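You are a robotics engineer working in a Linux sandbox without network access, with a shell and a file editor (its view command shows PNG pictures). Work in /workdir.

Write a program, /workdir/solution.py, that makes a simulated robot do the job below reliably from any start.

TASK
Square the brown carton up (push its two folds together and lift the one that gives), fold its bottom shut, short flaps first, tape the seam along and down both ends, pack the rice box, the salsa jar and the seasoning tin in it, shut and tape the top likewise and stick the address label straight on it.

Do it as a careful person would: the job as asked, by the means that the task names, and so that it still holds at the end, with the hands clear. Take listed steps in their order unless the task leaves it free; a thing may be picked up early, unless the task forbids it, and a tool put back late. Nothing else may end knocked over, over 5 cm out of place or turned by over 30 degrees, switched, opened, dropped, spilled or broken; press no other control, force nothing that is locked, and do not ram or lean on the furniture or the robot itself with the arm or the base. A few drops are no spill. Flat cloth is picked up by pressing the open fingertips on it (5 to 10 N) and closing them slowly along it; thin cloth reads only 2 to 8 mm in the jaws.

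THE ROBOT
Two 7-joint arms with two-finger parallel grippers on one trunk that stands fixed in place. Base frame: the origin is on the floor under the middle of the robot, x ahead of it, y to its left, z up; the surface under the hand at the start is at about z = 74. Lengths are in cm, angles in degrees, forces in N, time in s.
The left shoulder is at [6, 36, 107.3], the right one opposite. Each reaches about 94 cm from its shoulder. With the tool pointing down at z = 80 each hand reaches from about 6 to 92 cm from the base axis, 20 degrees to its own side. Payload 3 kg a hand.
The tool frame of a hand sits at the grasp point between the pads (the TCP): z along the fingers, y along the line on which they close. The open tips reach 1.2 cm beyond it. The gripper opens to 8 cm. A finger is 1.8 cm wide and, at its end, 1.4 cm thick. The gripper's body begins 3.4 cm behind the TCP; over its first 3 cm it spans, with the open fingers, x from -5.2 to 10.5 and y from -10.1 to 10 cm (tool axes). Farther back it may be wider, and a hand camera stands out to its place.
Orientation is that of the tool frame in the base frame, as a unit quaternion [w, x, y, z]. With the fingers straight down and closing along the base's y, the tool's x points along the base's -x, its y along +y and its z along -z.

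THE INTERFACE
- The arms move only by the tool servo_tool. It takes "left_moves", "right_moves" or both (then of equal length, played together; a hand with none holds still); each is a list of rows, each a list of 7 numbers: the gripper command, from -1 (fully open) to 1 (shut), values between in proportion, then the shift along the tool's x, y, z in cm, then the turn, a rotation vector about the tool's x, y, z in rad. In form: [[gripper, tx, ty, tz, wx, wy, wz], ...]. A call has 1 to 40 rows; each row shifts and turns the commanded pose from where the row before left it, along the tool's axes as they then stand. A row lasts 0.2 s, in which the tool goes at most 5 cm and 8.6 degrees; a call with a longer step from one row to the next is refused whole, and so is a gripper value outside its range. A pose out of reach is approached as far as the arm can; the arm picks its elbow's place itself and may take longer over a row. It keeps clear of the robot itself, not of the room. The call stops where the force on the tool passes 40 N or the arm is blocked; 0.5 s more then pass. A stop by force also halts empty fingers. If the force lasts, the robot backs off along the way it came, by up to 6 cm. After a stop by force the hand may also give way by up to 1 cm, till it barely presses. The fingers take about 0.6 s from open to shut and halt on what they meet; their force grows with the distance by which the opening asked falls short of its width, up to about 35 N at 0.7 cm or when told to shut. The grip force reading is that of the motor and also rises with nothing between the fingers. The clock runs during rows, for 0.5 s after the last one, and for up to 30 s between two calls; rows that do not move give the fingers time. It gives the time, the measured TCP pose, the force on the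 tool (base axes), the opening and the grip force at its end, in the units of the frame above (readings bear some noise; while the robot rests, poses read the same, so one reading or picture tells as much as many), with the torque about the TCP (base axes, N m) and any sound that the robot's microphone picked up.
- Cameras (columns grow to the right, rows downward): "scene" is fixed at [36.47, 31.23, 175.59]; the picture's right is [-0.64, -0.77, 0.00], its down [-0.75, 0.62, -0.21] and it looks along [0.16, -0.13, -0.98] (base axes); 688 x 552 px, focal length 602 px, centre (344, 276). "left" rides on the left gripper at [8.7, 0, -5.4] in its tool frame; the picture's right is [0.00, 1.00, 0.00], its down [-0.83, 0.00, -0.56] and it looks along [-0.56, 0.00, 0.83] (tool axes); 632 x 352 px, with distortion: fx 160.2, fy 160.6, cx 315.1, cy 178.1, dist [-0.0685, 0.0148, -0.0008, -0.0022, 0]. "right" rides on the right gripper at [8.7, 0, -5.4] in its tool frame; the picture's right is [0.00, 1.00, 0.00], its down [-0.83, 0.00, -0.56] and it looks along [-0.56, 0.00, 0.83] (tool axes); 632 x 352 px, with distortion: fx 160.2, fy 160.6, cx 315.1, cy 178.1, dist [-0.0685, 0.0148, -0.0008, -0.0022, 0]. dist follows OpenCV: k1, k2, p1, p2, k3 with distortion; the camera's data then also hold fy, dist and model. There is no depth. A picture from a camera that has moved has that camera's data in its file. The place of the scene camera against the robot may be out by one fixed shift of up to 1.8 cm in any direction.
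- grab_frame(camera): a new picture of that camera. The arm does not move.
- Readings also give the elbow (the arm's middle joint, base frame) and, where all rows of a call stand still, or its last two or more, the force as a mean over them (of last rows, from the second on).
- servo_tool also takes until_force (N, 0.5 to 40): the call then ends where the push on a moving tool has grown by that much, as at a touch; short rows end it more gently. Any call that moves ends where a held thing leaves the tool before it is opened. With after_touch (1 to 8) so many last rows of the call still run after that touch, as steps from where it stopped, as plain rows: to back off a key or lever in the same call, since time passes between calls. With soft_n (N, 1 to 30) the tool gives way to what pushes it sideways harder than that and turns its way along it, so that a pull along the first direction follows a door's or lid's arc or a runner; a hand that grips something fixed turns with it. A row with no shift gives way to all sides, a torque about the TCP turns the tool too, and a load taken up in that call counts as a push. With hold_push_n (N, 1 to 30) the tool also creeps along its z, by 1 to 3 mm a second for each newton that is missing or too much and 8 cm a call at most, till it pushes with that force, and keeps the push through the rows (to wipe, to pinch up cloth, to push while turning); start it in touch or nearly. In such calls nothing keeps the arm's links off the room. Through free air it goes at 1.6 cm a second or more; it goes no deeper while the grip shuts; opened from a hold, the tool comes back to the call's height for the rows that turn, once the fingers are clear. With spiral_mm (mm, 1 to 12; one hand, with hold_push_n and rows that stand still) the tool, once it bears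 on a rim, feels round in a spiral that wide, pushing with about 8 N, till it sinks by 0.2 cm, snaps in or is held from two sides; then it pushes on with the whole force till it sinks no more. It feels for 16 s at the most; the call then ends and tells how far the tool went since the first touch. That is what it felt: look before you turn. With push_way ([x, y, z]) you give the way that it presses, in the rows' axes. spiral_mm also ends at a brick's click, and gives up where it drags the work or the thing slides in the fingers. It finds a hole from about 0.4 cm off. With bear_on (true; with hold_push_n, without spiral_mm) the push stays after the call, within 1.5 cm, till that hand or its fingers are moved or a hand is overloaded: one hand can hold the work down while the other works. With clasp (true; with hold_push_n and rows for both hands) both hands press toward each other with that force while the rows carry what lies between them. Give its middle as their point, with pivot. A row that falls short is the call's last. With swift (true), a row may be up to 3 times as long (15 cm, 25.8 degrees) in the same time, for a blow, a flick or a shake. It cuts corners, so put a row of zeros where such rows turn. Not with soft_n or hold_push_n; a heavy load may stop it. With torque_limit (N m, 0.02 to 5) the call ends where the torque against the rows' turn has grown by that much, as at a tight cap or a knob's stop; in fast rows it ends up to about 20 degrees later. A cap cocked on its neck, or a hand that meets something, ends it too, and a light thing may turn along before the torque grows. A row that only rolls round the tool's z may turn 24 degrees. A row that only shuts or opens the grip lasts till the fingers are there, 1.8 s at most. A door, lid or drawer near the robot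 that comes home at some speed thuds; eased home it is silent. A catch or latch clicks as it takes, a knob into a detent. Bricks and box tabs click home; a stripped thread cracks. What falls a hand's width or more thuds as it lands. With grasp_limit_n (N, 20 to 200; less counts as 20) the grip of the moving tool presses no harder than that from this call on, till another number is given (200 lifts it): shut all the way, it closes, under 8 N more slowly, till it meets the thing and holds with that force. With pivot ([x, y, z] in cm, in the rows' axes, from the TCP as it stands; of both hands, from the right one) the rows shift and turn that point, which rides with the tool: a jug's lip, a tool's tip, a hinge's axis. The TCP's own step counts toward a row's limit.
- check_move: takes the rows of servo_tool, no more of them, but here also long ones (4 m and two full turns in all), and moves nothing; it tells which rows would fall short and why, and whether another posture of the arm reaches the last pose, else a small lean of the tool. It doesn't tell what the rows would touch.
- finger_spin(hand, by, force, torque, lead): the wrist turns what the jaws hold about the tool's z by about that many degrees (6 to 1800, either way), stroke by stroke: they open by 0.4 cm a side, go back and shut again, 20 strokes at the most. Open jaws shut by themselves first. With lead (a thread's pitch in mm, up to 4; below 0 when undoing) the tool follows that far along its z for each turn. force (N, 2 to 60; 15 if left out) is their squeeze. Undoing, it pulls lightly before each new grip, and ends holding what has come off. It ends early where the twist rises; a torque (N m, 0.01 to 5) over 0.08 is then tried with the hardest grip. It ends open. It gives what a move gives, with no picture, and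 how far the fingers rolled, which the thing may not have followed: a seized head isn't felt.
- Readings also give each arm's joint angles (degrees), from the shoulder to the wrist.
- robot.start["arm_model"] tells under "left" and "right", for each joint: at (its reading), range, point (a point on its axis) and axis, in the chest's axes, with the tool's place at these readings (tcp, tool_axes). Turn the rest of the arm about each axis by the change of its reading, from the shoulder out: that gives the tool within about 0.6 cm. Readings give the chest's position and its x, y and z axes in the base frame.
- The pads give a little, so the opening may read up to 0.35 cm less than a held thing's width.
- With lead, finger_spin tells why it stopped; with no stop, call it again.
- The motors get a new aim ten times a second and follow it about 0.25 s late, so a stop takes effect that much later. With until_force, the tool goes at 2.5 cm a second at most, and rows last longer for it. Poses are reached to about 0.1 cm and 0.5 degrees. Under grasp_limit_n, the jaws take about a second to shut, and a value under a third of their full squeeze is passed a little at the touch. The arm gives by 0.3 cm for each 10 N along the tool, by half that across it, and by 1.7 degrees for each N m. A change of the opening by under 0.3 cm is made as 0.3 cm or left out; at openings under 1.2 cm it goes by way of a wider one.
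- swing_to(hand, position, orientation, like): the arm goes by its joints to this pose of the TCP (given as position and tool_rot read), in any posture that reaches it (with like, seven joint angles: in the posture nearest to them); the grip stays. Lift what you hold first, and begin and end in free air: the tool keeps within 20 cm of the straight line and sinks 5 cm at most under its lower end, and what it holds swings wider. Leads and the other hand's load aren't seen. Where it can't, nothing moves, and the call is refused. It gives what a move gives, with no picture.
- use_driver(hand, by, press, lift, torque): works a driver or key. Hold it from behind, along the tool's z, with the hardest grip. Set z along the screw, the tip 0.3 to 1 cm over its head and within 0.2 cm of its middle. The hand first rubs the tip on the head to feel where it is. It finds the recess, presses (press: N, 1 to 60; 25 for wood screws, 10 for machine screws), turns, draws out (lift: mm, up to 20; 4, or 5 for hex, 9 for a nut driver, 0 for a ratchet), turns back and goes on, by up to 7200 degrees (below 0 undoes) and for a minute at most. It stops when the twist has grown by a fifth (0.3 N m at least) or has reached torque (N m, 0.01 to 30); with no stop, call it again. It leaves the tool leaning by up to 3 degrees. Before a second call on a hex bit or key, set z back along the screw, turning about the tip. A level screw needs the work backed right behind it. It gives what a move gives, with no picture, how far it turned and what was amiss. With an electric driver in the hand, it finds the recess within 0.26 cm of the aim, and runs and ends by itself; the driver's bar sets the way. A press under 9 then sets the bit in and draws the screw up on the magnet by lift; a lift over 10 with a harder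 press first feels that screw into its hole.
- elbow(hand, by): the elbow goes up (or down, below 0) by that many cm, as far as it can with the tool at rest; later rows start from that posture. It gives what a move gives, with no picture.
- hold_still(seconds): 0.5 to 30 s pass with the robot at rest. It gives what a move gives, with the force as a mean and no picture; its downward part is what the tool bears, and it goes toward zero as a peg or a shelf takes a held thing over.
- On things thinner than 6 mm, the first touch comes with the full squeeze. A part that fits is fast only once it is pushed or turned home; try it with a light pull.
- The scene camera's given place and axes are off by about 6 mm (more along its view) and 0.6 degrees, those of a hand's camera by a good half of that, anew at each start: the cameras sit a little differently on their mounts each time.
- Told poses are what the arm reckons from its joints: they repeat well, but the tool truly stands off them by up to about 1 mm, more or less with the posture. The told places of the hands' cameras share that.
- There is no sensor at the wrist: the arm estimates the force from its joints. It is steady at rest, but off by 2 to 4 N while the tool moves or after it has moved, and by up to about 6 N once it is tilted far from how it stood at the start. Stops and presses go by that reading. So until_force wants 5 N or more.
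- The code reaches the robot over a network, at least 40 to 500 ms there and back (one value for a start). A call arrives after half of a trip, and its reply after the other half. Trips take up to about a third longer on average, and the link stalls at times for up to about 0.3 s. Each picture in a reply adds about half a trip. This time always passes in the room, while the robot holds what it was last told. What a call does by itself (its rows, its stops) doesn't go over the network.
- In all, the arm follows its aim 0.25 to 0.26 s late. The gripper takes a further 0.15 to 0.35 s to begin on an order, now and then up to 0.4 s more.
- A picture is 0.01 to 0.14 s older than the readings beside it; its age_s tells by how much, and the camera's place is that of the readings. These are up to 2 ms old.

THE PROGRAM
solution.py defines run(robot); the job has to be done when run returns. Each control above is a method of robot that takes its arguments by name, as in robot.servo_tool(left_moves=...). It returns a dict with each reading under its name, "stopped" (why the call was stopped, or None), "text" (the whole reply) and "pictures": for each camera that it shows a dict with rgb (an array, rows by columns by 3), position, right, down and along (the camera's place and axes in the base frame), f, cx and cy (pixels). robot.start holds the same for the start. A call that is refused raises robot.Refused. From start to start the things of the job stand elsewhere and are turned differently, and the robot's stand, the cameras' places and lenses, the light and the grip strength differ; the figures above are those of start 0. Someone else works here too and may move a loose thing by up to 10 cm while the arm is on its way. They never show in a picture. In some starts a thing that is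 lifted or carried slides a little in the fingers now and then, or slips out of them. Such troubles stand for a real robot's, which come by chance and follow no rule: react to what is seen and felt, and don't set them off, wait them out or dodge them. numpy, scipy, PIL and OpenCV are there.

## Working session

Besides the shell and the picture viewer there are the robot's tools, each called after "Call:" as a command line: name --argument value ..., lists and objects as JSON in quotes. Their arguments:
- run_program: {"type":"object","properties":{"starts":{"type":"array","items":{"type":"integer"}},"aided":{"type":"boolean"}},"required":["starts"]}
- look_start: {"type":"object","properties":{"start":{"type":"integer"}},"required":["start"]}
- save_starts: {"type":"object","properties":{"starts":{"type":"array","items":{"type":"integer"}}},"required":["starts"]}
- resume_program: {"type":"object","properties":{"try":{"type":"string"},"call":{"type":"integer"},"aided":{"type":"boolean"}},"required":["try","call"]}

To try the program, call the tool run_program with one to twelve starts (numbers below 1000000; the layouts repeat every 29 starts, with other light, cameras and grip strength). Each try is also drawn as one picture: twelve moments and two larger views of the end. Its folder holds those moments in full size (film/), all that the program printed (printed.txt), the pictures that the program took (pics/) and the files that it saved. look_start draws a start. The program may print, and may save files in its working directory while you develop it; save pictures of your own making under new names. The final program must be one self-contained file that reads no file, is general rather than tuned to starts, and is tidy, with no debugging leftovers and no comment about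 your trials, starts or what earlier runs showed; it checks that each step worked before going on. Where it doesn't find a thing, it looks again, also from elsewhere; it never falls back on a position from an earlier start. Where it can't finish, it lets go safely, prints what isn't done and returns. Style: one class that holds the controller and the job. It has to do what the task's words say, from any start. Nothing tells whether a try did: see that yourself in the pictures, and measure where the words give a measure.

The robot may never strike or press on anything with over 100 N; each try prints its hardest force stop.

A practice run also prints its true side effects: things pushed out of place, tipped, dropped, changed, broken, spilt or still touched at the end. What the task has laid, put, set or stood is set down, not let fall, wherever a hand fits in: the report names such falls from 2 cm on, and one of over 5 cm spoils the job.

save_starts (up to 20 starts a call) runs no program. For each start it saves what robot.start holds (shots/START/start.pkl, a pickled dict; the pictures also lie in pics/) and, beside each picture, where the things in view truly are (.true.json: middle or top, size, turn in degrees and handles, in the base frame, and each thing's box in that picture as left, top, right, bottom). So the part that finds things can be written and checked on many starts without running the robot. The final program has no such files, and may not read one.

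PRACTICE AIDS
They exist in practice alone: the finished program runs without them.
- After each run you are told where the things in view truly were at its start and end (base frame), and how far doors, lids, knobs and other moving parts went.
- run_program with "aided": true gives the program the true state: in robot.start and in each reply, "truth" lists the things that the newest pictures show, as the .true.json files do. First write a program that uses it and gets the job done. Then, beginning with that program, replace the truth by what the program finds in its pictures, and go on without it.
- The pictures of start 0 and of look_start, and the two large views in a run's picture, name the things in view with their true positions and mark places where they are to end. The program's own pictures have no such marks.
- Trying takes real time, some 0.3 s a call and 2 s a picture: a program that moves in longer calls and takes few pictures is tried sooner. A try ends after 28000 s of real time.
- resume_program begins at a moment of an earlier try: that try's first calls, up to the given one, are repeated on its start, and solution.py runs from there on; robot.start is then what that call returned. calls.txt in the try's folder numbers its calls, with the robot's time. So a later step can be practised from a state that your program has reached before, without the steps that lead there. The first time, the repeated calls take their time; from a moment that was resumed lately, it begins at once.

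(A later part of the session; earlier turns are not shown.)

```bash
cd /workdir; cat src/c_motion.py
```

```text
class Packer:
    """The controller of the two arms, and the job."""

    def __init__(self, robot):
        self.robot = robot
        self.reading = robot.start
        self.sounds = []
        self.arms = {hand: self.arm_model(hand) for hand in HANDS}
        self.aim = {hand: self.pose(hand) for hand in HANDS}
        self.opening = {hand: OPEN for hand in HANDS}
        self.load = {hand: () for hand in HANDS}
        self.mounts = {hand: mount_error(robot.start["pictures"][hand], self.pose(hand)) for hand in HANDS}
        self.state = "flat"
        self.places = {}
        self.table = None
        self.held = None
        self.shunned = {hand: [] for hand in HANDS}
        self.troubles = RuntimeError, robot.Refused

    # Readings

    def note(self, reply):
        if "left_position" in reply:
            self.reading = reply
        self.sounds += [line for line in reply.get("text", "").splitlines() if line.startswith("heard")]
        return reply

    def pose(self, hand):
        pose = shift(*self.reading[hand + "_position"])
        pose[:3, :3] = Rotation.from_quat(np.roll(self.reading[hand + "_tool_rot"], -1)).as_matrix()
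        return pose

    def force(self, hand):
        return np.array(self.reading[hand + "_force"])

    def width(self, hand):
        return self.reading[hand + "_grip_width"]

    def joints(self, hand):
        return np.array(self.reading[hand + "_joint angles"], float)

    # Kinematics, for many postures at once

    def arm_model(self, hand):
        start = self.robot.start
        model = start["arm_model"][hand]
        chest = shift(*start["chest position"])
        chest[:3, :3] = np.array(start["chest axes"]).T
        tool = shift(*model["tcp"])
        tool[:3, :3] = Rotation.from_matrix(np.array(model["tool_axes"]).T).as_matrix()
        axes = np.array(model["axis"]) @ chest[:3, :3].T
        axes /= np.linalg.norm(axes, axis=1, keepdims=True)
        return {"zero": np.array(model["at"]), "range": np.array(model["range"]).T, "axes": axes,
                "points": apply(chest, model["point"]), "tool": chest @ tool,
                "cross": np.cross(np.eye(3), axes[:, None])}

    def forward(self, hand, postures):
        """The tool's poses, and a point on each joint's axis and that axis."""
        arm = self.arms[hand]
        angles = (postures - arm["zero"])[:, :, None, None]
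        steps = np.eye(3) + sin(angles) * arm["cross"] + (1 - cos(angles)) * (arm["cross"] @ arm["cross"])
        link = np.tile(np.eye(4), (len(postures), 1, 1))
        points, axes = np.empty((2, len(postures), 7, 3))
        for i in range(7):
            points[:, i] = link[:, :3, :3] @ arm["points"][i] + link[:, :3, 3]
            axes[:, i] = link[:, :3, :3] @ arm["axes"][i]
            link[:, :3, :3] = link[:, :3, :3] @ steps[:, i]
            link[:, :3, 3] = points[:, i] - link[:, :3, :3] @ arm["points"][i]
        return link @ arm["tool"], points, axes

    def inverse(self, hand, postures, goal, rounds=4):
        """Move the postures to a pose by the least turn of the joints, as the robot does."""
        for left in range(rounds, -1, -1):
            tool, points, axes = self.forward(hand, postures)
            spin = Rotation.from_matrix(goal[:3, :3] @ tool[:, :3, :3].transpose(0, 2, 1)).as_rotvec()
            error = np.c_[(goal[:3, 3] - tool[:, :3, 3]) / 100, spin]
            miss = np.linalg.norm(error, axis=1)
            if not left or miss.max() < 1e-3:
                return postures, miss
            slopes = jacobian(tool, points, axes)
            square = slopes.transpose(0, 2, 1) @ slopes + 1e-4 * np.eye(6)
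            change = (slopes @ np.linalg.solve(square, error[..., None]))[..., 0]
            change *= np.minimum(1, 0.4 / (np.abs(change).max(1, keepdims=True) + 1e-9))
            postures = np.clip(postures + np.degrees(change), *self.arms[hand]["range"])

    def arm_balls(self, hand, postures):
        """Balls that fill an arm from the shoulder to the wrist; the forearm bulges to one side."""
        tool, points, axes = self.forward(hand, postures.reshape(-1, 7))
        shoulder, elbow, wrist = points[:, 1], points[:, 3], points[:, 4]
        upper, fore, bulge = (-SIDE[hand] * axes[:, i] for i in (2, 4, 5))
        balls = [(shoulder + upper * length, 7.5) for length in (-10, 0, 12, 24)]
        balls += [(elbow + axes[:, 3] * out, 6.3) for out in (-5, 5)]
        balls += [(wrist - fore * back + bulge * out, radius) for back, out, radius in (
            (27, 0, 6.2), (19, 3, 5.8), (13, 8, 3.8), (7, 9, 3.8), (0, 7, 5.2), (0, 0, 5.2))]
        balls += [(tool[:, :3, 3] - tool[:, :3, 2] * back, 4.7) for back in (17, 24)]
        balls = np.stack([np.c_[centre, np.full(len(centre), radius)] for centre, radius in balls], 1)
        return balls.reshape(postures.shape[:-1] + balls.shape[1:])

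    def robot_balls(self, hand):
        return np.r_[self.arm_balls(hand, self.joints(hand)), hand_balls(self.pose(hand), self.width(hand))]

    # Planning

    def obstacles(self, *without):
        return [part for name, place in self.places.items() if name not in without
                for part in blocks_of(self.state if name == "carton" else name, place)]

    def seeds(self, hand, pose):
        """A spread of postures that reach a pose."""
        postures = np.random.default_rng(0).uniform((-100, -60, -100, 40, -130, -20, -170),
                                                    (100, 70, 100, 160, 130, 160, 100), (90, 7))
        postures, miss = self.inverse(hand, postures, pose, 25)
        postures = postures[miss < 3e-3]
        return postures[np.unique(np.round(postures / 20), axis=0, return_index=True)[1]]

    def rate(self, hand, postures, way, blocks):
        """Follow a filled way from each posture; give the costs and the joints along it."""
        track, worst = [], np.zeros(len(postures))
        for pose in way:
            postures, miss = self.inverse(hand, postures, pose)
            track.append(postures)
            worst = np.maximum(worst, miss)
        track = np.stack(track, 1)
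        low, high = self.arms[hand]["range"]
        margin = np.minimum(track - low, high - track)
        margin[..., 3] = np.minimum(track[..., 3] - 26, 180 - track[..., 3])
        balls = self.arm_balls(hand, track)[:, :, 4:]
        gap = np.minimum(clearance(balls, blocks), balls[..., 2] - balls[..., 3] - TABLE)
        cost = 3 * (np.clip(1 - margin / 22, 0, None) ** 2).sum(-1) + crowding(gap.min(-1), 3)
        ease = np.linalg.svd(jacobian(*self.forward(hand, track.reshape(-1, 7))), compute_uv=False)[:, -1]
        cost += crowding(ease.reshape(cost.shape) - 0.04, 0.06)     # near a singularity the force reading is wrong
        cost += 0.5 * (np.clip(36 - SIDE[hand] * balls[:, :, :2, 1].mean(-1), 0, None) / 30) ** 2
        cost += 0.5 * (np.clip(130 - balls[:, :, :2, 2].mean(-1), 0, None) / 25) ** 2
        for posture in self.shunned[hand]:
            cost += 3 * np.exp(-(np.abs(track - posture).max(-1) / 20) ** 2)
        return cost.max(1) + np.where(worst > 5e-3, UNFIT + 100 * worst, 0), track

    def gate(self, hand, pose):
        """The pose above all things from which a hand comes to a pose, drawn in if that is too far out."""
        pose = at_height(pose, max(HIGH, pose[2, 3]))
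        out = pose[:3, 3] - 27 * pose[:3, 2] - self.arms[hand]["points"][1]
        spare = np.sqrt(max(66 ** 2 - out[2] ** 2, 0)) / np.hypot(*out[:2])
        return shift(*out[:2] * min(spare - 1, 0)) @ pose

    def postures(self, hand, way, blocks, transit):
        """The best postures in which to begin a way: (cost, joints along the way, straight there)."""
        seeds = self.seeds(hand, way[0])
        if not len(seeds):
            return []
        penalty = np.zeros(len(seeds))
        if transit:
            here, others = self.gate(hand, self.aim[hand]), self.obstacles()
            now = self.inverse(hand, self.joints(hand)[None], here, 8)[0]
            sweep = now + np.linspace(0, 1, 12)[:, None] * (seeds[:, None] - now)
            tools = self.forward(hand, sweep.reshape(-1, 7))[0].reshape(len(seeds), -1, 4, 4)
            balls = np.concatenate([hand_balls(tools, OPEN, self.load[hand]), self.arm_balls(hand, sweep)[:, :, 4:]], 2)
            penalty = 0.5 + np.abs(seeds - now).max(1) / 400 + crowding(clearance(balls, others).min((1, 2)), 4) / 4
            penalty += (stray(tools) / 2) ** 2
            lead = stretch({hand: [here, way[0]]}, 5, 12)[hand]
            cost, track = self.rate(hand, now, lead, others)
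            cost += crowding(clearance(hand_balls(lead, OPEN, self.load[hand]), others).min(), 1)
            seeds, penalty = np.r_[track[:, -1], seeds], np.r_[np.maximum(cost - 2.5, 0), penalty]
        cost, track = self.rate(hand, seeds, way, blocks)
        cost += penalty
        return [(cost[i], track[i], transit and i == 0) for i in np.argsort(cost)[:14]]

    def plan(self, ways, blocks, transit=True):
        """Choose the arms' postures for ways played together: [(cost, {hand: option})], best first."""
        ways = stretch({hand: [self.gate(hand, way[0]), *way] for hand, way in ways.items()}, 6, 14)
        options = {hand: self.postures(hand, way, blocks, transit) for hand, way in ways.items()}
        balls = {hand: [self.arm_balls(hand, track)[:, 2:] for _, track, _ in options[hand]] for hand in ways}
        plans = []
        for choice in itertools.product(*(range(len(options[hand])) for hand in ways)):
            chosen = {hand: options[hand][i] for hand, i in zip(ways, choice)}
            bodies = [balls[hand][i] for hand, i in zip(ways, choice)]
            if len(bodies) == 1 and transit:
                bodies.append(self.robot_balls(OTHER[next(iter(ways))])[None])
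            cost = sum(option[0] for option in chosen.values())
            if len(bodies) == 2:
                a, b = bodies[0][:, :, None], bodies[1][:, None]
                gap = (np.linalg.norm(a[..., :3] - b[..., :3], axis=-1) - a[..., 3] - b[..., 3]).min()
                cost += crowding(gap - 2.5, 5)
            plans.append((cost, chosen))
        return sorted(plans, key=lambda plan: plan[0]) or [(10 * UNFIT, {})]

    # Motion

    def rows(self, ways, rest=0):
        rows = {}
        for hand, way in ways.items():
            steps = np.linalg.inv(way[:-1]) @ way[1:]
            steps = np.c_[steps[:, :3, 3], Rotation.from_matrix(steps[:, :3, :3]).as_rotvec()]
            steps = np.r_[steps, np.zeros((rest, 6))]
            rows[hand + "_moves"] = np.c_[np.full(len(steps), 1 - 2 * self.opening[hand] / OPEN), steps].tolist()
        return rows

    def in_reach(self, ways):
        """Ask the robot whether it can follow the ways from its present postures."""
        count = len(next(iter(ways.values())))
        kept = np.unique(np.linspace(0, count - 1, 40).round().astype(int))
        rows = self.rows({hand: np.array([self.aim[hand], *np.array(way)[kept]]) for hand, way in ways.items()})
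        misses = re.findall(r"short by ([\d.]+) cm and ([\d.]+) deg", self.robot.check_move(**rows)["text"])
        return all(float(length) < 0.5 and float(angle) < 3 for length, angle in misses)

    def move(self, ways, step=4.0, angle=8.0, rest=0, jolts=0, **options):
        """Play ways from the commanded poses on, a step in 0.2 s, going on after so many stops by force."""
        ways = stretch({hand: [self.aim[hand], *way] for hand, way in ways.items()}, step, angle)
        rows = self.rows(ways, rest)
        for first in range(0, len(next(iter(rows.values()))), 40):
            part = {name: moves[first:first + 40] for name, moves in rows.items()}
            stopped = self.note(self.robot.servo_tool(**part, **options))["stopped"]
            if stopped:
                break
        for hand, way in ways.items():
            off, give = np.linalg.inv(way[-1]) @ self.pose(hand), 1 + np.linalg.norm(self.force(hand)) / 12
            if not stopped and (np.linalg.norm(off[:3, 3]) > give or np.trace(off[:3, :3]) < 1 + 2 * cos(6)):
                stopped = f"the {hand} hand fell short"
        for hand, way in ways.items():
            self.aim[hand] = self.pose(hand) if stopped else way[-1]
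        row = re.search(r"row (\d+).*force", stopped or "")
        if row and jolts:
            left = {hand: way[min(first + int(row[1]), len(way) - 1):] for hand, way in ways.items()}
            return self.move(left, step / 2, angle, rest, jolts - 1)
        if stopped and "until_force" not in options:
            raise RuntimeError(stopped)
        return stopped

    def go(self, hand, *way, **options):
        return self.move({hand: way}, **options)

    def play(self, script, pose=shift(z=TABLE)):
        for step, pairs in script:
            here = [np.linalg.inv(pose) @ self.aim[hand] for hand in HANDS]
            ways = ways_of([(step, [here, *pairs])], pose)
            self.move({hand: way[1:] for hand, way in ways.items()}, step, 7, rest=2, jolts=1)

    def feel(self, hand, direction, force, enough=bool):
        """Go on in small steps until the hand pushes with a force, or until it is enough otherwise."""
        free = self.force(hand)
        for _ in range(16):
            self.go(hand, shift(*0.2 * direction) @ self.aim[hand], rest=1)
            if (free - self.force(hand)) @ direction > force or enough():
                return
        raise RuntimeError(f"the {hand} hand feels nothing")

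    def grip(self, opening, *hands):
        self.opening.update({hand: min(opening, OPEN) for hand in hands})
        self.move({hand: [self.aim[hand]] for hand in hands}, rest=4)

    def rise(self, *hands):
        low = {hand: [self.gate(hand, self.aim[hand])] for hand in hands if self.aim[hand][2, 3] < HIGH - 0.5}
        if low:
            self.move(low)

    def enter(self, ways, blocks):
        """Bring the hands high above the beginnings of their ways, in postures that suit the ways."""
        self.rise(*ways)
        refusal = "it is out of reach"
        gates = {hand: self.gate(hand, way[0]) for hand, way in ways.items()}
        for cost, chosen in self.plan(ways, blocks)[:12]:
            if cost >= UNFIT:
                break
            try:
                for hand, (_, track, straight) in chosen.items():
                    if not straight:
                        self.swing(hand, gates[hand], track[0])
                self.move({hand: [gates[hand]] for hand in ways})
                if self.in_reach(ways):
                    return
            except self.troubles as error:
                refusal = str(error)
                if "force" in refusal:
                    break
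        raise RuntimeError(refusal)

    def park(self, hand):
        self.enter({hand: [shift(36, 42 * SIDE[hand], HIGH + 3) @ pointing(-Z, -X)]}, self.obstacles())

    def enter_alone(self, hand, way, opening, blocks):
        self.park(OTHER[hand])
        self.opening[hand] = min(opening, OPEN)
        self.enter({hand: way}, blocks)

    def enter_best(self, ways, opening):
        """Bring either hand to the beginning of that one of some ways near the carton which suits it best."""
        blocks = self.obstacles("carton")
        hand, way = min(itertools.product(HANDS, ways), key=lambda pair: self.plan(dict([pair]), blocks, False)[0][0])
        self.enter_alone(hand, way, opening, blocks)
        self.go(hand, way[0], rest=1)
        return hand, way

    def swing(self, hand, pose, posture, halvings=2):
        """Go to a pose by the joints, in parts if the tool would stray too far from the straight line."""
        sweep = np.linspace(self.joints(hand), posture, 13)
        tools = self.forward(hand, sweep)[0]
        if halvings and stray(tools) > 0.7:
            tools[6, :3, 3] = tools[[0, -1], :3, 3].mean(0)
            middle = self.inverse(hand, sweep[6:7], tools[6], 10)[0]
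            self.swing(hand, self.forward(hand, middle)[0][0], middle[0], halvings - 1)
            return self.swing(hand, pose, posture, halvings - 1)
        reply = self.note(self.robot.swing_to(
            hand=hand, position=pose[:3, 3].tolist(), like=posture.tolist(),
            orientation=np.roll(Rotation.from_matrix(pose[:3, :3]).as_quat(), 1).tolist()))
        self.aim[hand] = self.pose(hand) if reply["stopped"] else pose
        if reply["stopped"]:
            raise RuntimeError(reply["stopped"])
```

```bash
cd /workdir; sed -n 1,250p src/d_job.py
```

```text
    # Seeing

    def snap(self, hand):
        picture = self.note(self.robot.grab_frame(camera=hand))["pictures"][hand]
        view = make_view(picture, self.pose(hand)[:3, :3] @ self.mounts[hand])
        return prepare_view(view, np.concatenate([self.robot_balls(each) for each in HANDS]))

    def look(self, centre, height=HIGH):
        """The views of both hands, from left and right above a point."""
        above = frame((*centre[:2], np.degrees(np.arctan2(centre[1], centre[0])) / 2), height)
        self.opening = {hand: OPEN for hand in HANDS}
        poses = {hand: above @ shift(-2.5, 20 * SIDE[hand]) @ turn(Y, 10) @ pointing(-Z, -X) for hand in HANDS}
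        self.enter({hand: [self.gate(hand, pose)] for hand, pose in poses.items()}, self.obstacles())
        return [self.snap(hand) for hand in HANDS]

    def track(self, views, name, model=None, least=SEEN):
        """Bring a thing's place up to date if the views show it well enough, and tell whether they do."""
        model, old = model or name, self.places[name]
        place, merit = fit(views, model, [old])
        if merit < WELL_SEEN:
            found = search(views, model, old, 22, self.obstacles(name))
            if found[1] > max(merit + 0.1, (SEEN + WELL_SEEN) / 2):
                place, merit = found
        if merit > least:
            period = 360 if name in ("gun", "label", "leaflet") else 180
            self.places[name] = np.array([*place[:2], old[2] + wrap(place[2] - old[2], period)])
        return merit > least

    def still_there(self, hands, name, model=None):
        """Look at a thing from where the hands are, and tell whether it is where it was."""
        before = self.places[name]
        seen = self.track([self.snap(hand) for hand in hands], name, model)
        return seen and np.linalg.norm((self.places[name] - before) * (1, 1, 0.05 * (name != "jar"))) < 1.5

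    def survey(self):
        """Find all the things, looking from further places until each is seen well."""
        views, merits = [], {}
        for offset in ((0, 0), (0, 0), (-5, 22), (-5, -22), (10, 0)):
            centre = self.places.get("carton", (55, 5))[:2] + np.array(offset)
            views = views[-2:] + self.look(centre * min(1, 68 / np.linalg.norm(centre)))
            for name in ("carton", *THINGS) if "carton" in self.places else ("carton",):
                if merits.get(name, 0) < WELL_SEEN:
                    place, merit = search(views, "flat" if name == "carton" else name, centre, 62, self.obstacles(name))
                    if merit > merits.get(name, SEEN):
                        self.places[name], merits[name] = place, merit
            if len(merits) > len(THINGS) and min(merits.values()) > (SEEN + WELL_SEEN) / 2:
                break
        missing = [name for name in ("carton", *THINGS) if name not in merits and name != "leaflet"]
        if missing:
            raise RuntimeError("not found: " + ", ".join(missing))
        views = self.look(self.places["carton"] * min(1, 68 / np.linalg.norm(self.places["carton"][:2])))
        self.track(views, "carton", "flat")
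        self.places["carton"][2] += flat_turn(views, self.places["carton"])
        self.places["carton"][2] = wrap(self.places["carton"][2])
        self.table = table_of(views, {"flat" if name == "carton" else name: place for name, place in self.places.items()})

    def inspect(self, *states):
        """Look at the carton, and take the one of these states that it shows best."""
        views = self.look(self.places["carton"], max(HIGH, TABLE + 18 + max(bounds(each)[1][2] for each in states)))
        self.state = max(states, key=lambda state: fit(views, state, [self.places["carton"]])[1])
        if not self.track(views, "carton", self.state):
            raise RuntimeError("the carton is not as it should be")
        for name in THINGS[1:]:
            if name in self.places:
                self.track(views, name, least=WELL_SEEN)
        return views

    # Choosing where to work

    def support(self, place):
        return -(self.table @ (*place[:2], 1)).max()

    def spots(self):
        """Places for the carton on the table, each with a first cost."""
        start = self.places["carton"]
        for x, y in itertools.product(range(40, 73, 2), range(-40, 31, 2)):
            support = self.support((x, y))
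            for yaw in range(-48, 37, 6) if support > 7 else ():
                yield np.array([x, y, yaw], float), (
                    np.hypot(x - start[0], y - start[1]) / 25 + abs(yaw - start[2]) / 100
                    + (max(12 - support, 0) / 3) ** 2 + ((yaw - 0.4 * (y - 10)) / 14) ** 2)

    def too_near(self, place):
        """The goods that a hand could not pick up beside the carton at a place."""
        room = [block(frame(place), (-25, -20, -1), (25, 20, 1))]
        return {name for name in GOODS if name in self.places and clearance(np.array([*self.places[name][:2], TABLE, 0]), room) < 0}

    def in_the_way(self, pose, task):
        return {name for name in GOODS if name in self.places and name not in task.without
                and clearance(placed(pose, task.balls), blocks_of(name, self.places[name])).min() < 0.6}

    def costs(self, penalty, place, tasks, carrying):
        """Rate a place step by step, for tasks in the carton's frame and for carrying it there."""
        reach = np.concatenate([np.linalg.norm(apply(frame(place), task.wrists[hand]) - self.arms[hand]["points"][1], axis=1)
                                for task in tasks for hand in HANDS])
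        yield penalty + (max(reach.max() - 70, 0) / 3) ** 2 + (max(27 - reach.min(), 0) / 2) ** 2
        aside = self.too_near(place)
        cost = 3 * len(aside)
        for index, (pose, task) in enumerate(stages(place, tasks, carrying), 1):
            blocking = self.in_the_way(pose, task) - aside
            aside |= blocking
            blocks = self.obstacles("carton", *task.without, *aside)
            cost += 3 * len(blocking) + crowding(clearance(placed(pose, task.balls), blocks).min(), 1.5)
            if index >= len(tasks) or cost >= UNFIT:
                yield cost
                cost = 0
        for pose, task in reversed(list(stages(place, tasks, carrying))):
            cost = self.plan(ways_of(task.script, pose), self.obstacles("carton", *task.without, *aside), False)[0][0]
            yield cost / 2 + UNFIT * (cost > 10)

    def settle(self, *groups):
        """Choose among options (penalty, place, tasks, carrying), take goods out of the way, and carry the carton there."""
        _, place, tasks, carrying = self.choose(*(((option, self.costs(*option)) for option in group) for group in groups))
        chosen = list(stages(place, tasks, carrying))
        for name in sorted(self.too_near(place).union(*(self.in_the_way(*stage) for stage in chosen))):
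            self.set_aside(name, place, np.concatenate([placed(pose, task.balls) for pose, task in chosen]))
        if carrying:
            self.carry(carrying().script, place)
        return tasks

    def choose(self, *groups):
        """The best option of the first group that has one."""
        for options in groups:
            choice = cheapest(options)
            if choice is not None:
                return choice
        raise RuntimeError("there is no room for it within reach")

    # The carton

    def approach(self, script, pose=shift(z=TABLE)):
        """Play the first move of a script, which brings the hands near the carton."""
        self.enter(ways_of(script, pose), self.obstacles("carton"))
        self.play(script[:1], pose)
        if self.state == "flat" and not self.still_there(HANDS, "carton", "flat"):
            raise RuntimeError("the carton has been moved")

    def perform(self, scripts, opening=OPEN):
        """Play that one of some scripts which suits the carton's place best."""
        pose, blocks = frame(self.places["carton"]), self.obstacles("carton")
        script = min(scripts, key=lambda each: self.plan(ways_of(each, pose), blocks)[0][0])
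        self.opening = {hand: opening for hand in HANDS}
        self.approach(script, pose)
        self.play(script[1:], pose)

    def carry(self, script, end):
        """Play a script that clasps the carton, if both hands then feel it between them."""
        self.opening = {hand: OPEN for hand in HANDS}
        self.approach(script)
        self.play(script[1:2])
        free = self.force("left") - self.force("right")
        self.play(script[2:3])
        apart = (self.aim["left"] - self.aim["right"])[:3, 3]
        if (self.force("left") - self.force("right") - free) @ apart < 4 * np.linalg.norm(apart):
            self.play(script[1::-1])
            raise RuntimeError("the hands do not feel the carton")
        try:
            self.play(script[3:-2])
        except RuntimeError:
            ways = ways_of(script[:-2])
            done = np.argmin([np.linalg.norm(pose - self.aim["left"]) for pose in ways["left"]])
            self.move({hand: way[done::-1] for hand, way in ways.items()}, 1, 5, jolts=2)
            raise
        self.places["carton"] = np.array(end)
        self.play(script[-2:])

    def square(self):
        start, zero = self.places["carton"], np.zeros(3)
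        tasks = {lean: [task_of(squaring(lean)), task_of(turning(zero, zero, 1))] for lean in (0, 12)}
        stays = [(lean / 12, start, tasks[lean], None) for lean in tasks]

        def slides():
            clasps = sorted((sum(self.costs(abs(offset) / 7, start, [task_of(sliding(zero, zero, bearing, offset, 0))], None)),
                             bearing, offset) for bearing in (0, 90, 180) for offset in (0, -7, 7))
            for (end, cost), (extra, *clasp), delay in itertools.product(self.spots(), clasps[:4], (0, 0.5)):
                if extra < UNFIT and (delay == 0 or abs(end[2] - start[2]) > 30):
                    yield cost + extra / 4, end, tasks[12], partial(carrying_task, sliding, "flat", start, end, *clasp, delay)

        script = self.settle(stays, slides())[0].script
        self.inspect("flat")
        self.perform([script], 4)

    def roll(self, quarter, choices):
        """Roll the carton by a quarter turn, to a place that suits one of some lists of tasks."""
        self.settle((cost, end, tasks, partial(carrying_task, turning, self.state, self.places["carton"], end, quarter))
                    for end, cost in self.spots() for tasks in choices)

    def upturn(self):
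        tape = task_of(sum(taping(UPTURNED), []), ["gun"], GUN_BALLS)
        onward = task_of(turning(np.zeros(3), np.zeros(3), 2))
        self.roll(1, [[onward, task_of(script), tape] for script in either_way(folding_bottom())])

    def turn_over(self):
        tape = task_of(sum(taping(UPRIGHT), []), ["gun", *GOODS], GUN_BALLS)
        last = task_of(turning(np.zeros(3), np.zeros(3), 3))
        self.roll(2 if self.state == "bottom taped" else 3,
                  [[last, task_of(spread), task_of(fold, GOODS), tape]
                   for fold, spread in zip(either_way(folding_top()), either_way(spreading()))])

    # The gun and the goods

    def grasp_options(self, name, hands, onward=None, leans=(0,)):
        """The options (hand, grasp, width, opening) of taking a thing, rated also for the way onward."""
        pose, blocks = frame(self.places[name]), self.obstacles(name)

        def grasp_costs(cost, hand, grasp, width, opening):
            way = stretch({hand: [shift(z=6) @ pose @ grasp, pose @ grasp]}, 1, 10)[hand]
            yield cost + np.linalg.norm(pose[:3, 3] - self.arms[hand]["points"][1]) / 15
            yield sum(crowding(gap + 0.5, 1.7) for gap in (clearance(hand_balls(way, opening), blocks).min(), (opening - width) / 2))
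            yield self.plan({hand: way[[0, -1]]}, blocks, False)[0][0]
            yield self.plan({hand: onward(grasp, width)}, self.obstacles(name, "carton"), False)[0][0] if onward else 0

        for hand, (cost, grasp, width), room in itertools.product(hands, grasps(name, leans), (2.4, 1.4, 0.7)):
            yield (hand, grasp, width, width + room), grasp_costs(cost, hand, grasp, width, width + room)

    def pick(self, name, *how):
        """Take a thing up in the way that suits best."""
        for _ in range(6):
            hand, grasp, width, opening = self.choose(self.grasp_options(name, *how))
            pose = frame(self.places[name]) @ grasp
            self.enter_alone(hand, [shift(z=8) @ pose, pose], opening, self.obstacles(name))
            if self.close_in(hand, name, grasp):
                self.grip(0, hand)
                if abs(self.width(hand) - width) < 0.6:
                    self.held = hand, name, self.places.pop(name), self.aim[hand], width
                    self.load[hand] = GUN_BALLS if name == "gun" else placed(np.linalg.inv(grasp), lattice(*bounds(name)))
                    self.go(hand, shift(z=2) @ self.aim[hand], step=1, rest=1)
                    self.go(hand, shift(z=9) @ self.aim[hand])
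                    return hand, grasp, width
                self.grip(opening, hand)
            self.go(hand, at_height(self.aim[hand], TABLE + 24))
            self.track([self.snap(hand)], name)
        raise RuntimeError(f"the {name} could not be grasped")

    def close_in(self, hand, name, grasp):
        """Lower the open hand round a thing, looking twice on the way. False if it is no longer there."""
        top = TABLE + bounds(name)[1][2] + TIP
        self.go(hand, at_height(frame(self.places[name]) @ grasp, top + 6), step=3, rest=1)
        if not self.still_there([hand], name):
            return False
        pose = frame(self.places[name]) @ grasp
        self.go(hand, at_height(pose, top + 1), step=3, rest=1)
        return self.still_there([hand], name) and not self.go(hand, pose, step=0.5, until_force=8)

    def holding(self):
        return self.held is not None and self.width(self.held[0]) > self.held[4] - 0.6

    def set_down(self, pose, room):
        """Bring the held thing above a pose of the hand, lower it until it stands, and let go."""
```

```bash
cd /workdir; sed -n 250,480p src/d_job.py
```

```text
        """Bring the held thing above a pose of the hand, lower it until it stands, and let go."""
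        hand, name, _, _, width = self.held
        above = shift(z=12 if name == "gun" else 20) @ pose
        self.enter({hand: [above, pose]}, self.obstacles("carton"))
        self.go(hand, above)
        if not self.holding():
            raise RuntimeError(f"the {name} has slipped out")
        self.go(hand, shift(z=2.5) @ pose, step=2.5, rest=2)
        if self.go(hand, shift(z=-0.4) @ pose, step=0.3, until_force=7):
            self.go(hand, shift(z=0.15) @ self.aim[hand])
        self.grip(width + room, hand)
        self.held, self.load[hand] = None, ()
        self.go(hand, self.aim[hand] @ shift(z=-3), step=1)
        self.go(hand, shift(z=12) @ self.aim[hand])

    def put_back(self):
        _, name, place, pose, _ = self.held
        self.set_down(pose, 2.4)
        self.places[name] = place

    def set_aside(self, name, work, swept):
        """Move one of the goods to a free place on the table that is within reach and well away from the work."""
        here, blocks, leans = self.places[name], self.obstacles(name), (0, 35, -35)
        size, swept = np.linalg.norm(bounds(name)[1][:2]), swept[swept[:, 2] < TABLE + 15]
        shoulders = {hand: self.arms[hand]["points"][1, :2] for hand in HANDS}
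        packers = [hand for hand in HANDS if np.linalg.norm(shoulders[hand] - work[:2]) < 78]
        hand = self.choose(*(self.grasp_options(name, hands, None, leans) for hands in (packers, HANDS)))[0]
        needed = [shoulders[each] for each in ([hand] if hand in packers else HANDS)]

        def spot_costs(place):
            reach = np.linalg.norm(place[:2] - needed, axis=1)
            yield (np.linalg.norm(place - here) / 30 + (max(42 - np.linalg.norm((place - work)[:2]), 0) / 6) ** 2
                   + (max(reach.max() - 64, 32 - reach.min(), 0) / 5) ** 2 + crowding(self.support(place) - size - 1, 4))
            room = np.array([(*place[:2], TABLE + 3, size + 2), (*place[:2], TABLE + 20, 11)])
            yield crowding(clearance(room, blocks).min(), 6)
            yield crowding((np.linalg.norm(swept[:, :2] - place[:2], axis=1) - swept[:, 3]).min() - size, 6)

        spots = [np.array([x, y, here[2]]) for x in range(24, 91, 2) for y in range(-80, 81, 2)]
        place = self.choose((spot, spot_costs(spot)) for spot in spots)
        _, grasp, _ = self.pick(name, [hand], lambda grasp, _: [frame(place, z) @ grasp for z in (TABLE + 20, TABLE)], leans)
        self.set_down(frame(place) @ grasp, 2.4)
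        self.places[name] = place

    def tape(self, hinge):
        parts, start = taping(hinge), self.places["carton"]
        tasks = [task_of(sum(parts, []), ["gun"], GUN_BALLS)]
        self.settle([(0, start, tasks, None)],
                    ((cost, end, tasks, partial(carrying_task, shoving, self.state, start, end, hinge)) for end, cost in self.spots()))
        if self.places["carton"] is not start:
            self.inspect(self.state)
        pose = frame(self.places["carton"])
        self.pick("gun", ["right"])
        self.opening["left"] = OPEN
        self.enter(ways_of(sum(parts, []), pose), self.obstacles("carton"))
        self.play(parts[0], pose)
        presses = self.start_tape, partial(self.feel, "right", force=6), partial(self.feel, "right", force=5)
        for part, direction, press in zip(parts[1:], (-pose[:3, 0], -Z, pose[:3, 0]), presses):
            press(direction)
            pose = shift(*direction * ((self.aim["right"] - pose @ part[0][1][0][1])[:3, 3] @ direction)) @ pose
            self.play(part, pose)
        self.put_back()

    def start_tape(self, direction):
        """Press the roller on a wall, a little higher each time, until the tape is heard to unroll."""
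        clear, heard, width = self.aim["right"], len(self.sounds), self.width("right")

        def unrolled():
            return any("rip" in sound for sound in self.sounds[heard:])

        for height in (0, 0.7, 1.4):
            self.go("right", shift(z=height) @ clear, step=0.5, rest=1)
            self.feel("right", direction, 8, lambda: unrolled() or self.width("right") > width + 0.2)
            if unrolled():
                return
        self.go("right", clear, step=0.5)
        raise RuntimeError("the tape does not catch")

    def taped(self, before, state):
        """Tell by sight whether tape runs along the seam and down both ends."""
        views, pose, top = self.inspect(state, before), frame(self.places["carton"]), bounds(state)[1][2]
        if self.state != state or not shows_tape(views, pose, [(x, top) for x in np.linspace(-10, 10, 8)]):
            return False
        for end in (-1, 1):
            hand, _ = self.enter_best([[pose @ shift(end * LONG, 0, top + 9) @ turn(Z, yaw) @ shift(4 * end) @ pointing(-Z, end * X)]
                                       for yaw in (0, -45, 45)], OPEN)
            if not shows_tape([self.snap(hand)], pose, [(end * (LONG + SKIN), top - down) for down in (2, 3.5)]):
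                return False
        return True

    def pack(self, name):
        def onward(grasp, width):
            end = frame(self.places["carton"]) @ stowing(name, grasp, width)
            return [shift(z=20) @ end, end]

        if cheapest(self.grasp_options(name, HANDS, onward)) is None:
            self.set_aside(name, self.places["carton"], placed(frame(self.places["carton"]), lattice(*bounds(self.state))))
        _, grasp, width = self.pick(name, HANDS, onward)
        self.set_down(onward(grasp, width)[1], 1.2)

    def packed(self, name):
        self.inspect("spread")
        return name not in self.places

    # The label

    def stick_label(self):
        """Peel the label off its feeder by the overhang, and lay it on the carton from its far end on."""
        feeder, carton = frame(self.places["label"]), frame(self.places["carton"])

        def label_costs(hand, tilt, side):
            way, blocks = feeder @ peeling(tilt, side), self.obstacles("label")
            yield abs(tilt - 45) / 10 + crowding(clearance(hand_balls(way), blocks).min(), 1.5)
            yield self.plan({hand: way}, blocks, False)[0][0]
            yield self.plan({hand: carton @ laying(side)}, self.obstacles("carton"), False)[0][0]

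        hand, tilt, side = self.choose((option, label_costs(*option))
                                       for option in itertools.product(HANDS, (37, 45, 53), (1, -1)))
        way = feeder @ peeling(tilt, side)
        self.enter_alone(hand, way, 4.6, self.obstacles("label"))
        self.go(hand, way[0], rest=1)
        if not self.still_there([hand], "label"):
            raise RuntimeError("the label is not where it was")
        self.go(hand, way[1], step=1, rest=1)
        self.grip(0, hand)
        self.go(hand, *way[2:], step=0.7)
        self.load[hand] = [(0, 0, z, 3) for z in (4, 8)]
        way = carton @ laying(side)
        self.enter({hand: way}, self.obstacles("carton"))
        self.go(hand, way[0], rest=3)
        self.go(hand, *way[1:-3], step=0.5, rest=2)
        self.opening[hand], self.load[hand] = 1.4, ()
        self.go(hand, way[-3], rest=4)
        self.go(hand, *way[-2:], step=0.4)

    def label_place(self):
        """The label's place, if it is seen lying straight on the carton."""
        views, pose = self.inspect("top taped"), frame(self.places["carton"]) @ LABEL_PLACE
        place, merit = fit(views, "stuck label", [(*pose[:2, 3], self.places["carton"][2])])
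        return place if merit > SEEN and abs(wrap(place[2] - self.places["carton"][2], 180)) < 10 else None

    def press_label(self):
        """Dab the label down all over; wiping would drag the carton along."""
        pose = frame(self.label_place(), TABLE + UPRIGHT + SKIN + TIP)
        hand, way = self.enter_best([[pose @ shift(x, 0, 1) @ pointing(-Z, side * X) for x in np.linspace(4.6, -4.6, 5)]
                                     for side in (1, -1)], 0)
        for opening, spots in ((0, way), (4, way[::-1])):
            self.grip(opening, hand)
            for spot in spots:
                self.go(hand, spot, shift(z=-0.6) @ spot, step=1, rest=1)
                self.feel(hand, -Z, 7)
                self.go(hand, spot, step=1)

    # The job

    def let_go(self):
        """After a mishap, get both hands clear and put back what they hold."""
        for hand in HANDS:
            self.aim[hand] = self.pose(hand)
            self.shunned[hand].append(self.joints(hand))
        if self.held and not self.holding():
            hand, name, place, _, _ = self.held
            self.places[name] = np.array([*self.aim[hand][:2, 3], place[2]])
            self.held, self.load[hand] = None, ()
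        for hand in HANDS:
            with contextlib.suppress(*self.troubles):
                self.go(hand, self.aim[hand] @ shift(z=-2), step=1, jolts=2)
                self.rise(hand)
        if self.held:
            with contextlib.suppress(*self.troubles):
                self.put_back()

    def attempt(self, step, worked):
        """Do a step until it is seen to have worked; give the last trouble if it never does."""
        self.shunned = {hand: [] for hand in HANDS}
        for _ in range(4):
            trouble = "it does not look done"
            try:
                step()
            except self.troubles as error:
                trouble = str(error)
                self.let_go()
            with contextlib.suppress(*self.troubles):
                if worked():
                    return None
        return trouble

    def became(self, before, after):
        self.inspect(after, before)
        return self.state == after

    def steps(self):
        """The steps of the job: what each is, how it is done, and how it is checked."""
        def perform(script):
            return partial(self.perform, either_way(script))

        def became(*states):
            return partial(self.became, *states)

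        return [("find the things", self.survey, lambda: self.table is not None),
                ("square the carton up", self.square, became("flat", "tall")),
                ("stand it on its top", self.upturn, became("tall", "tube")),
                ("fold its bottom", perform(folding_bottom()), became("tube", "bottom folded")),
                ("tape its bottom", partial(self.tape, UPTURNED), partial(self.taped, "bottom folded", "bottom taped")),
                ("turn it on its side", self.turn_over, became("bottom taped", "on its side")),
                ("turn it upright", self.turn_over, became("on its side", "open")),
                ("spread its top flaps", perform(spreading()), became("open", "spread")),
                *((f"pack the {name}", partial(self.pack, name), partial(self.packed, name)) for name in GOODS),
                ("fold its top", perform(folding_top()), became("spread", "top folded")),
                ("tape its top", partial(self.tape, UPRIGHT), partial(self.taped, "top folded", "top taped")),
                ("lay the label on it", self.stick_label, lambda: self.label_place() is not None),
                ("press the label down", self.press_label, lambda: self.label_place() is not None)]

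    def work(self):
        steps = self.steps()
        for index, (_, step, worked) in enumerate(steps):
            trouble = self.attempt(step, worked)
            if trouble:
                print(f"Not done ({trouble}):", "; ".join(what for what, _, _ in steps[index:]))
                return


def run(robot):
    Packer(robot).work()
```

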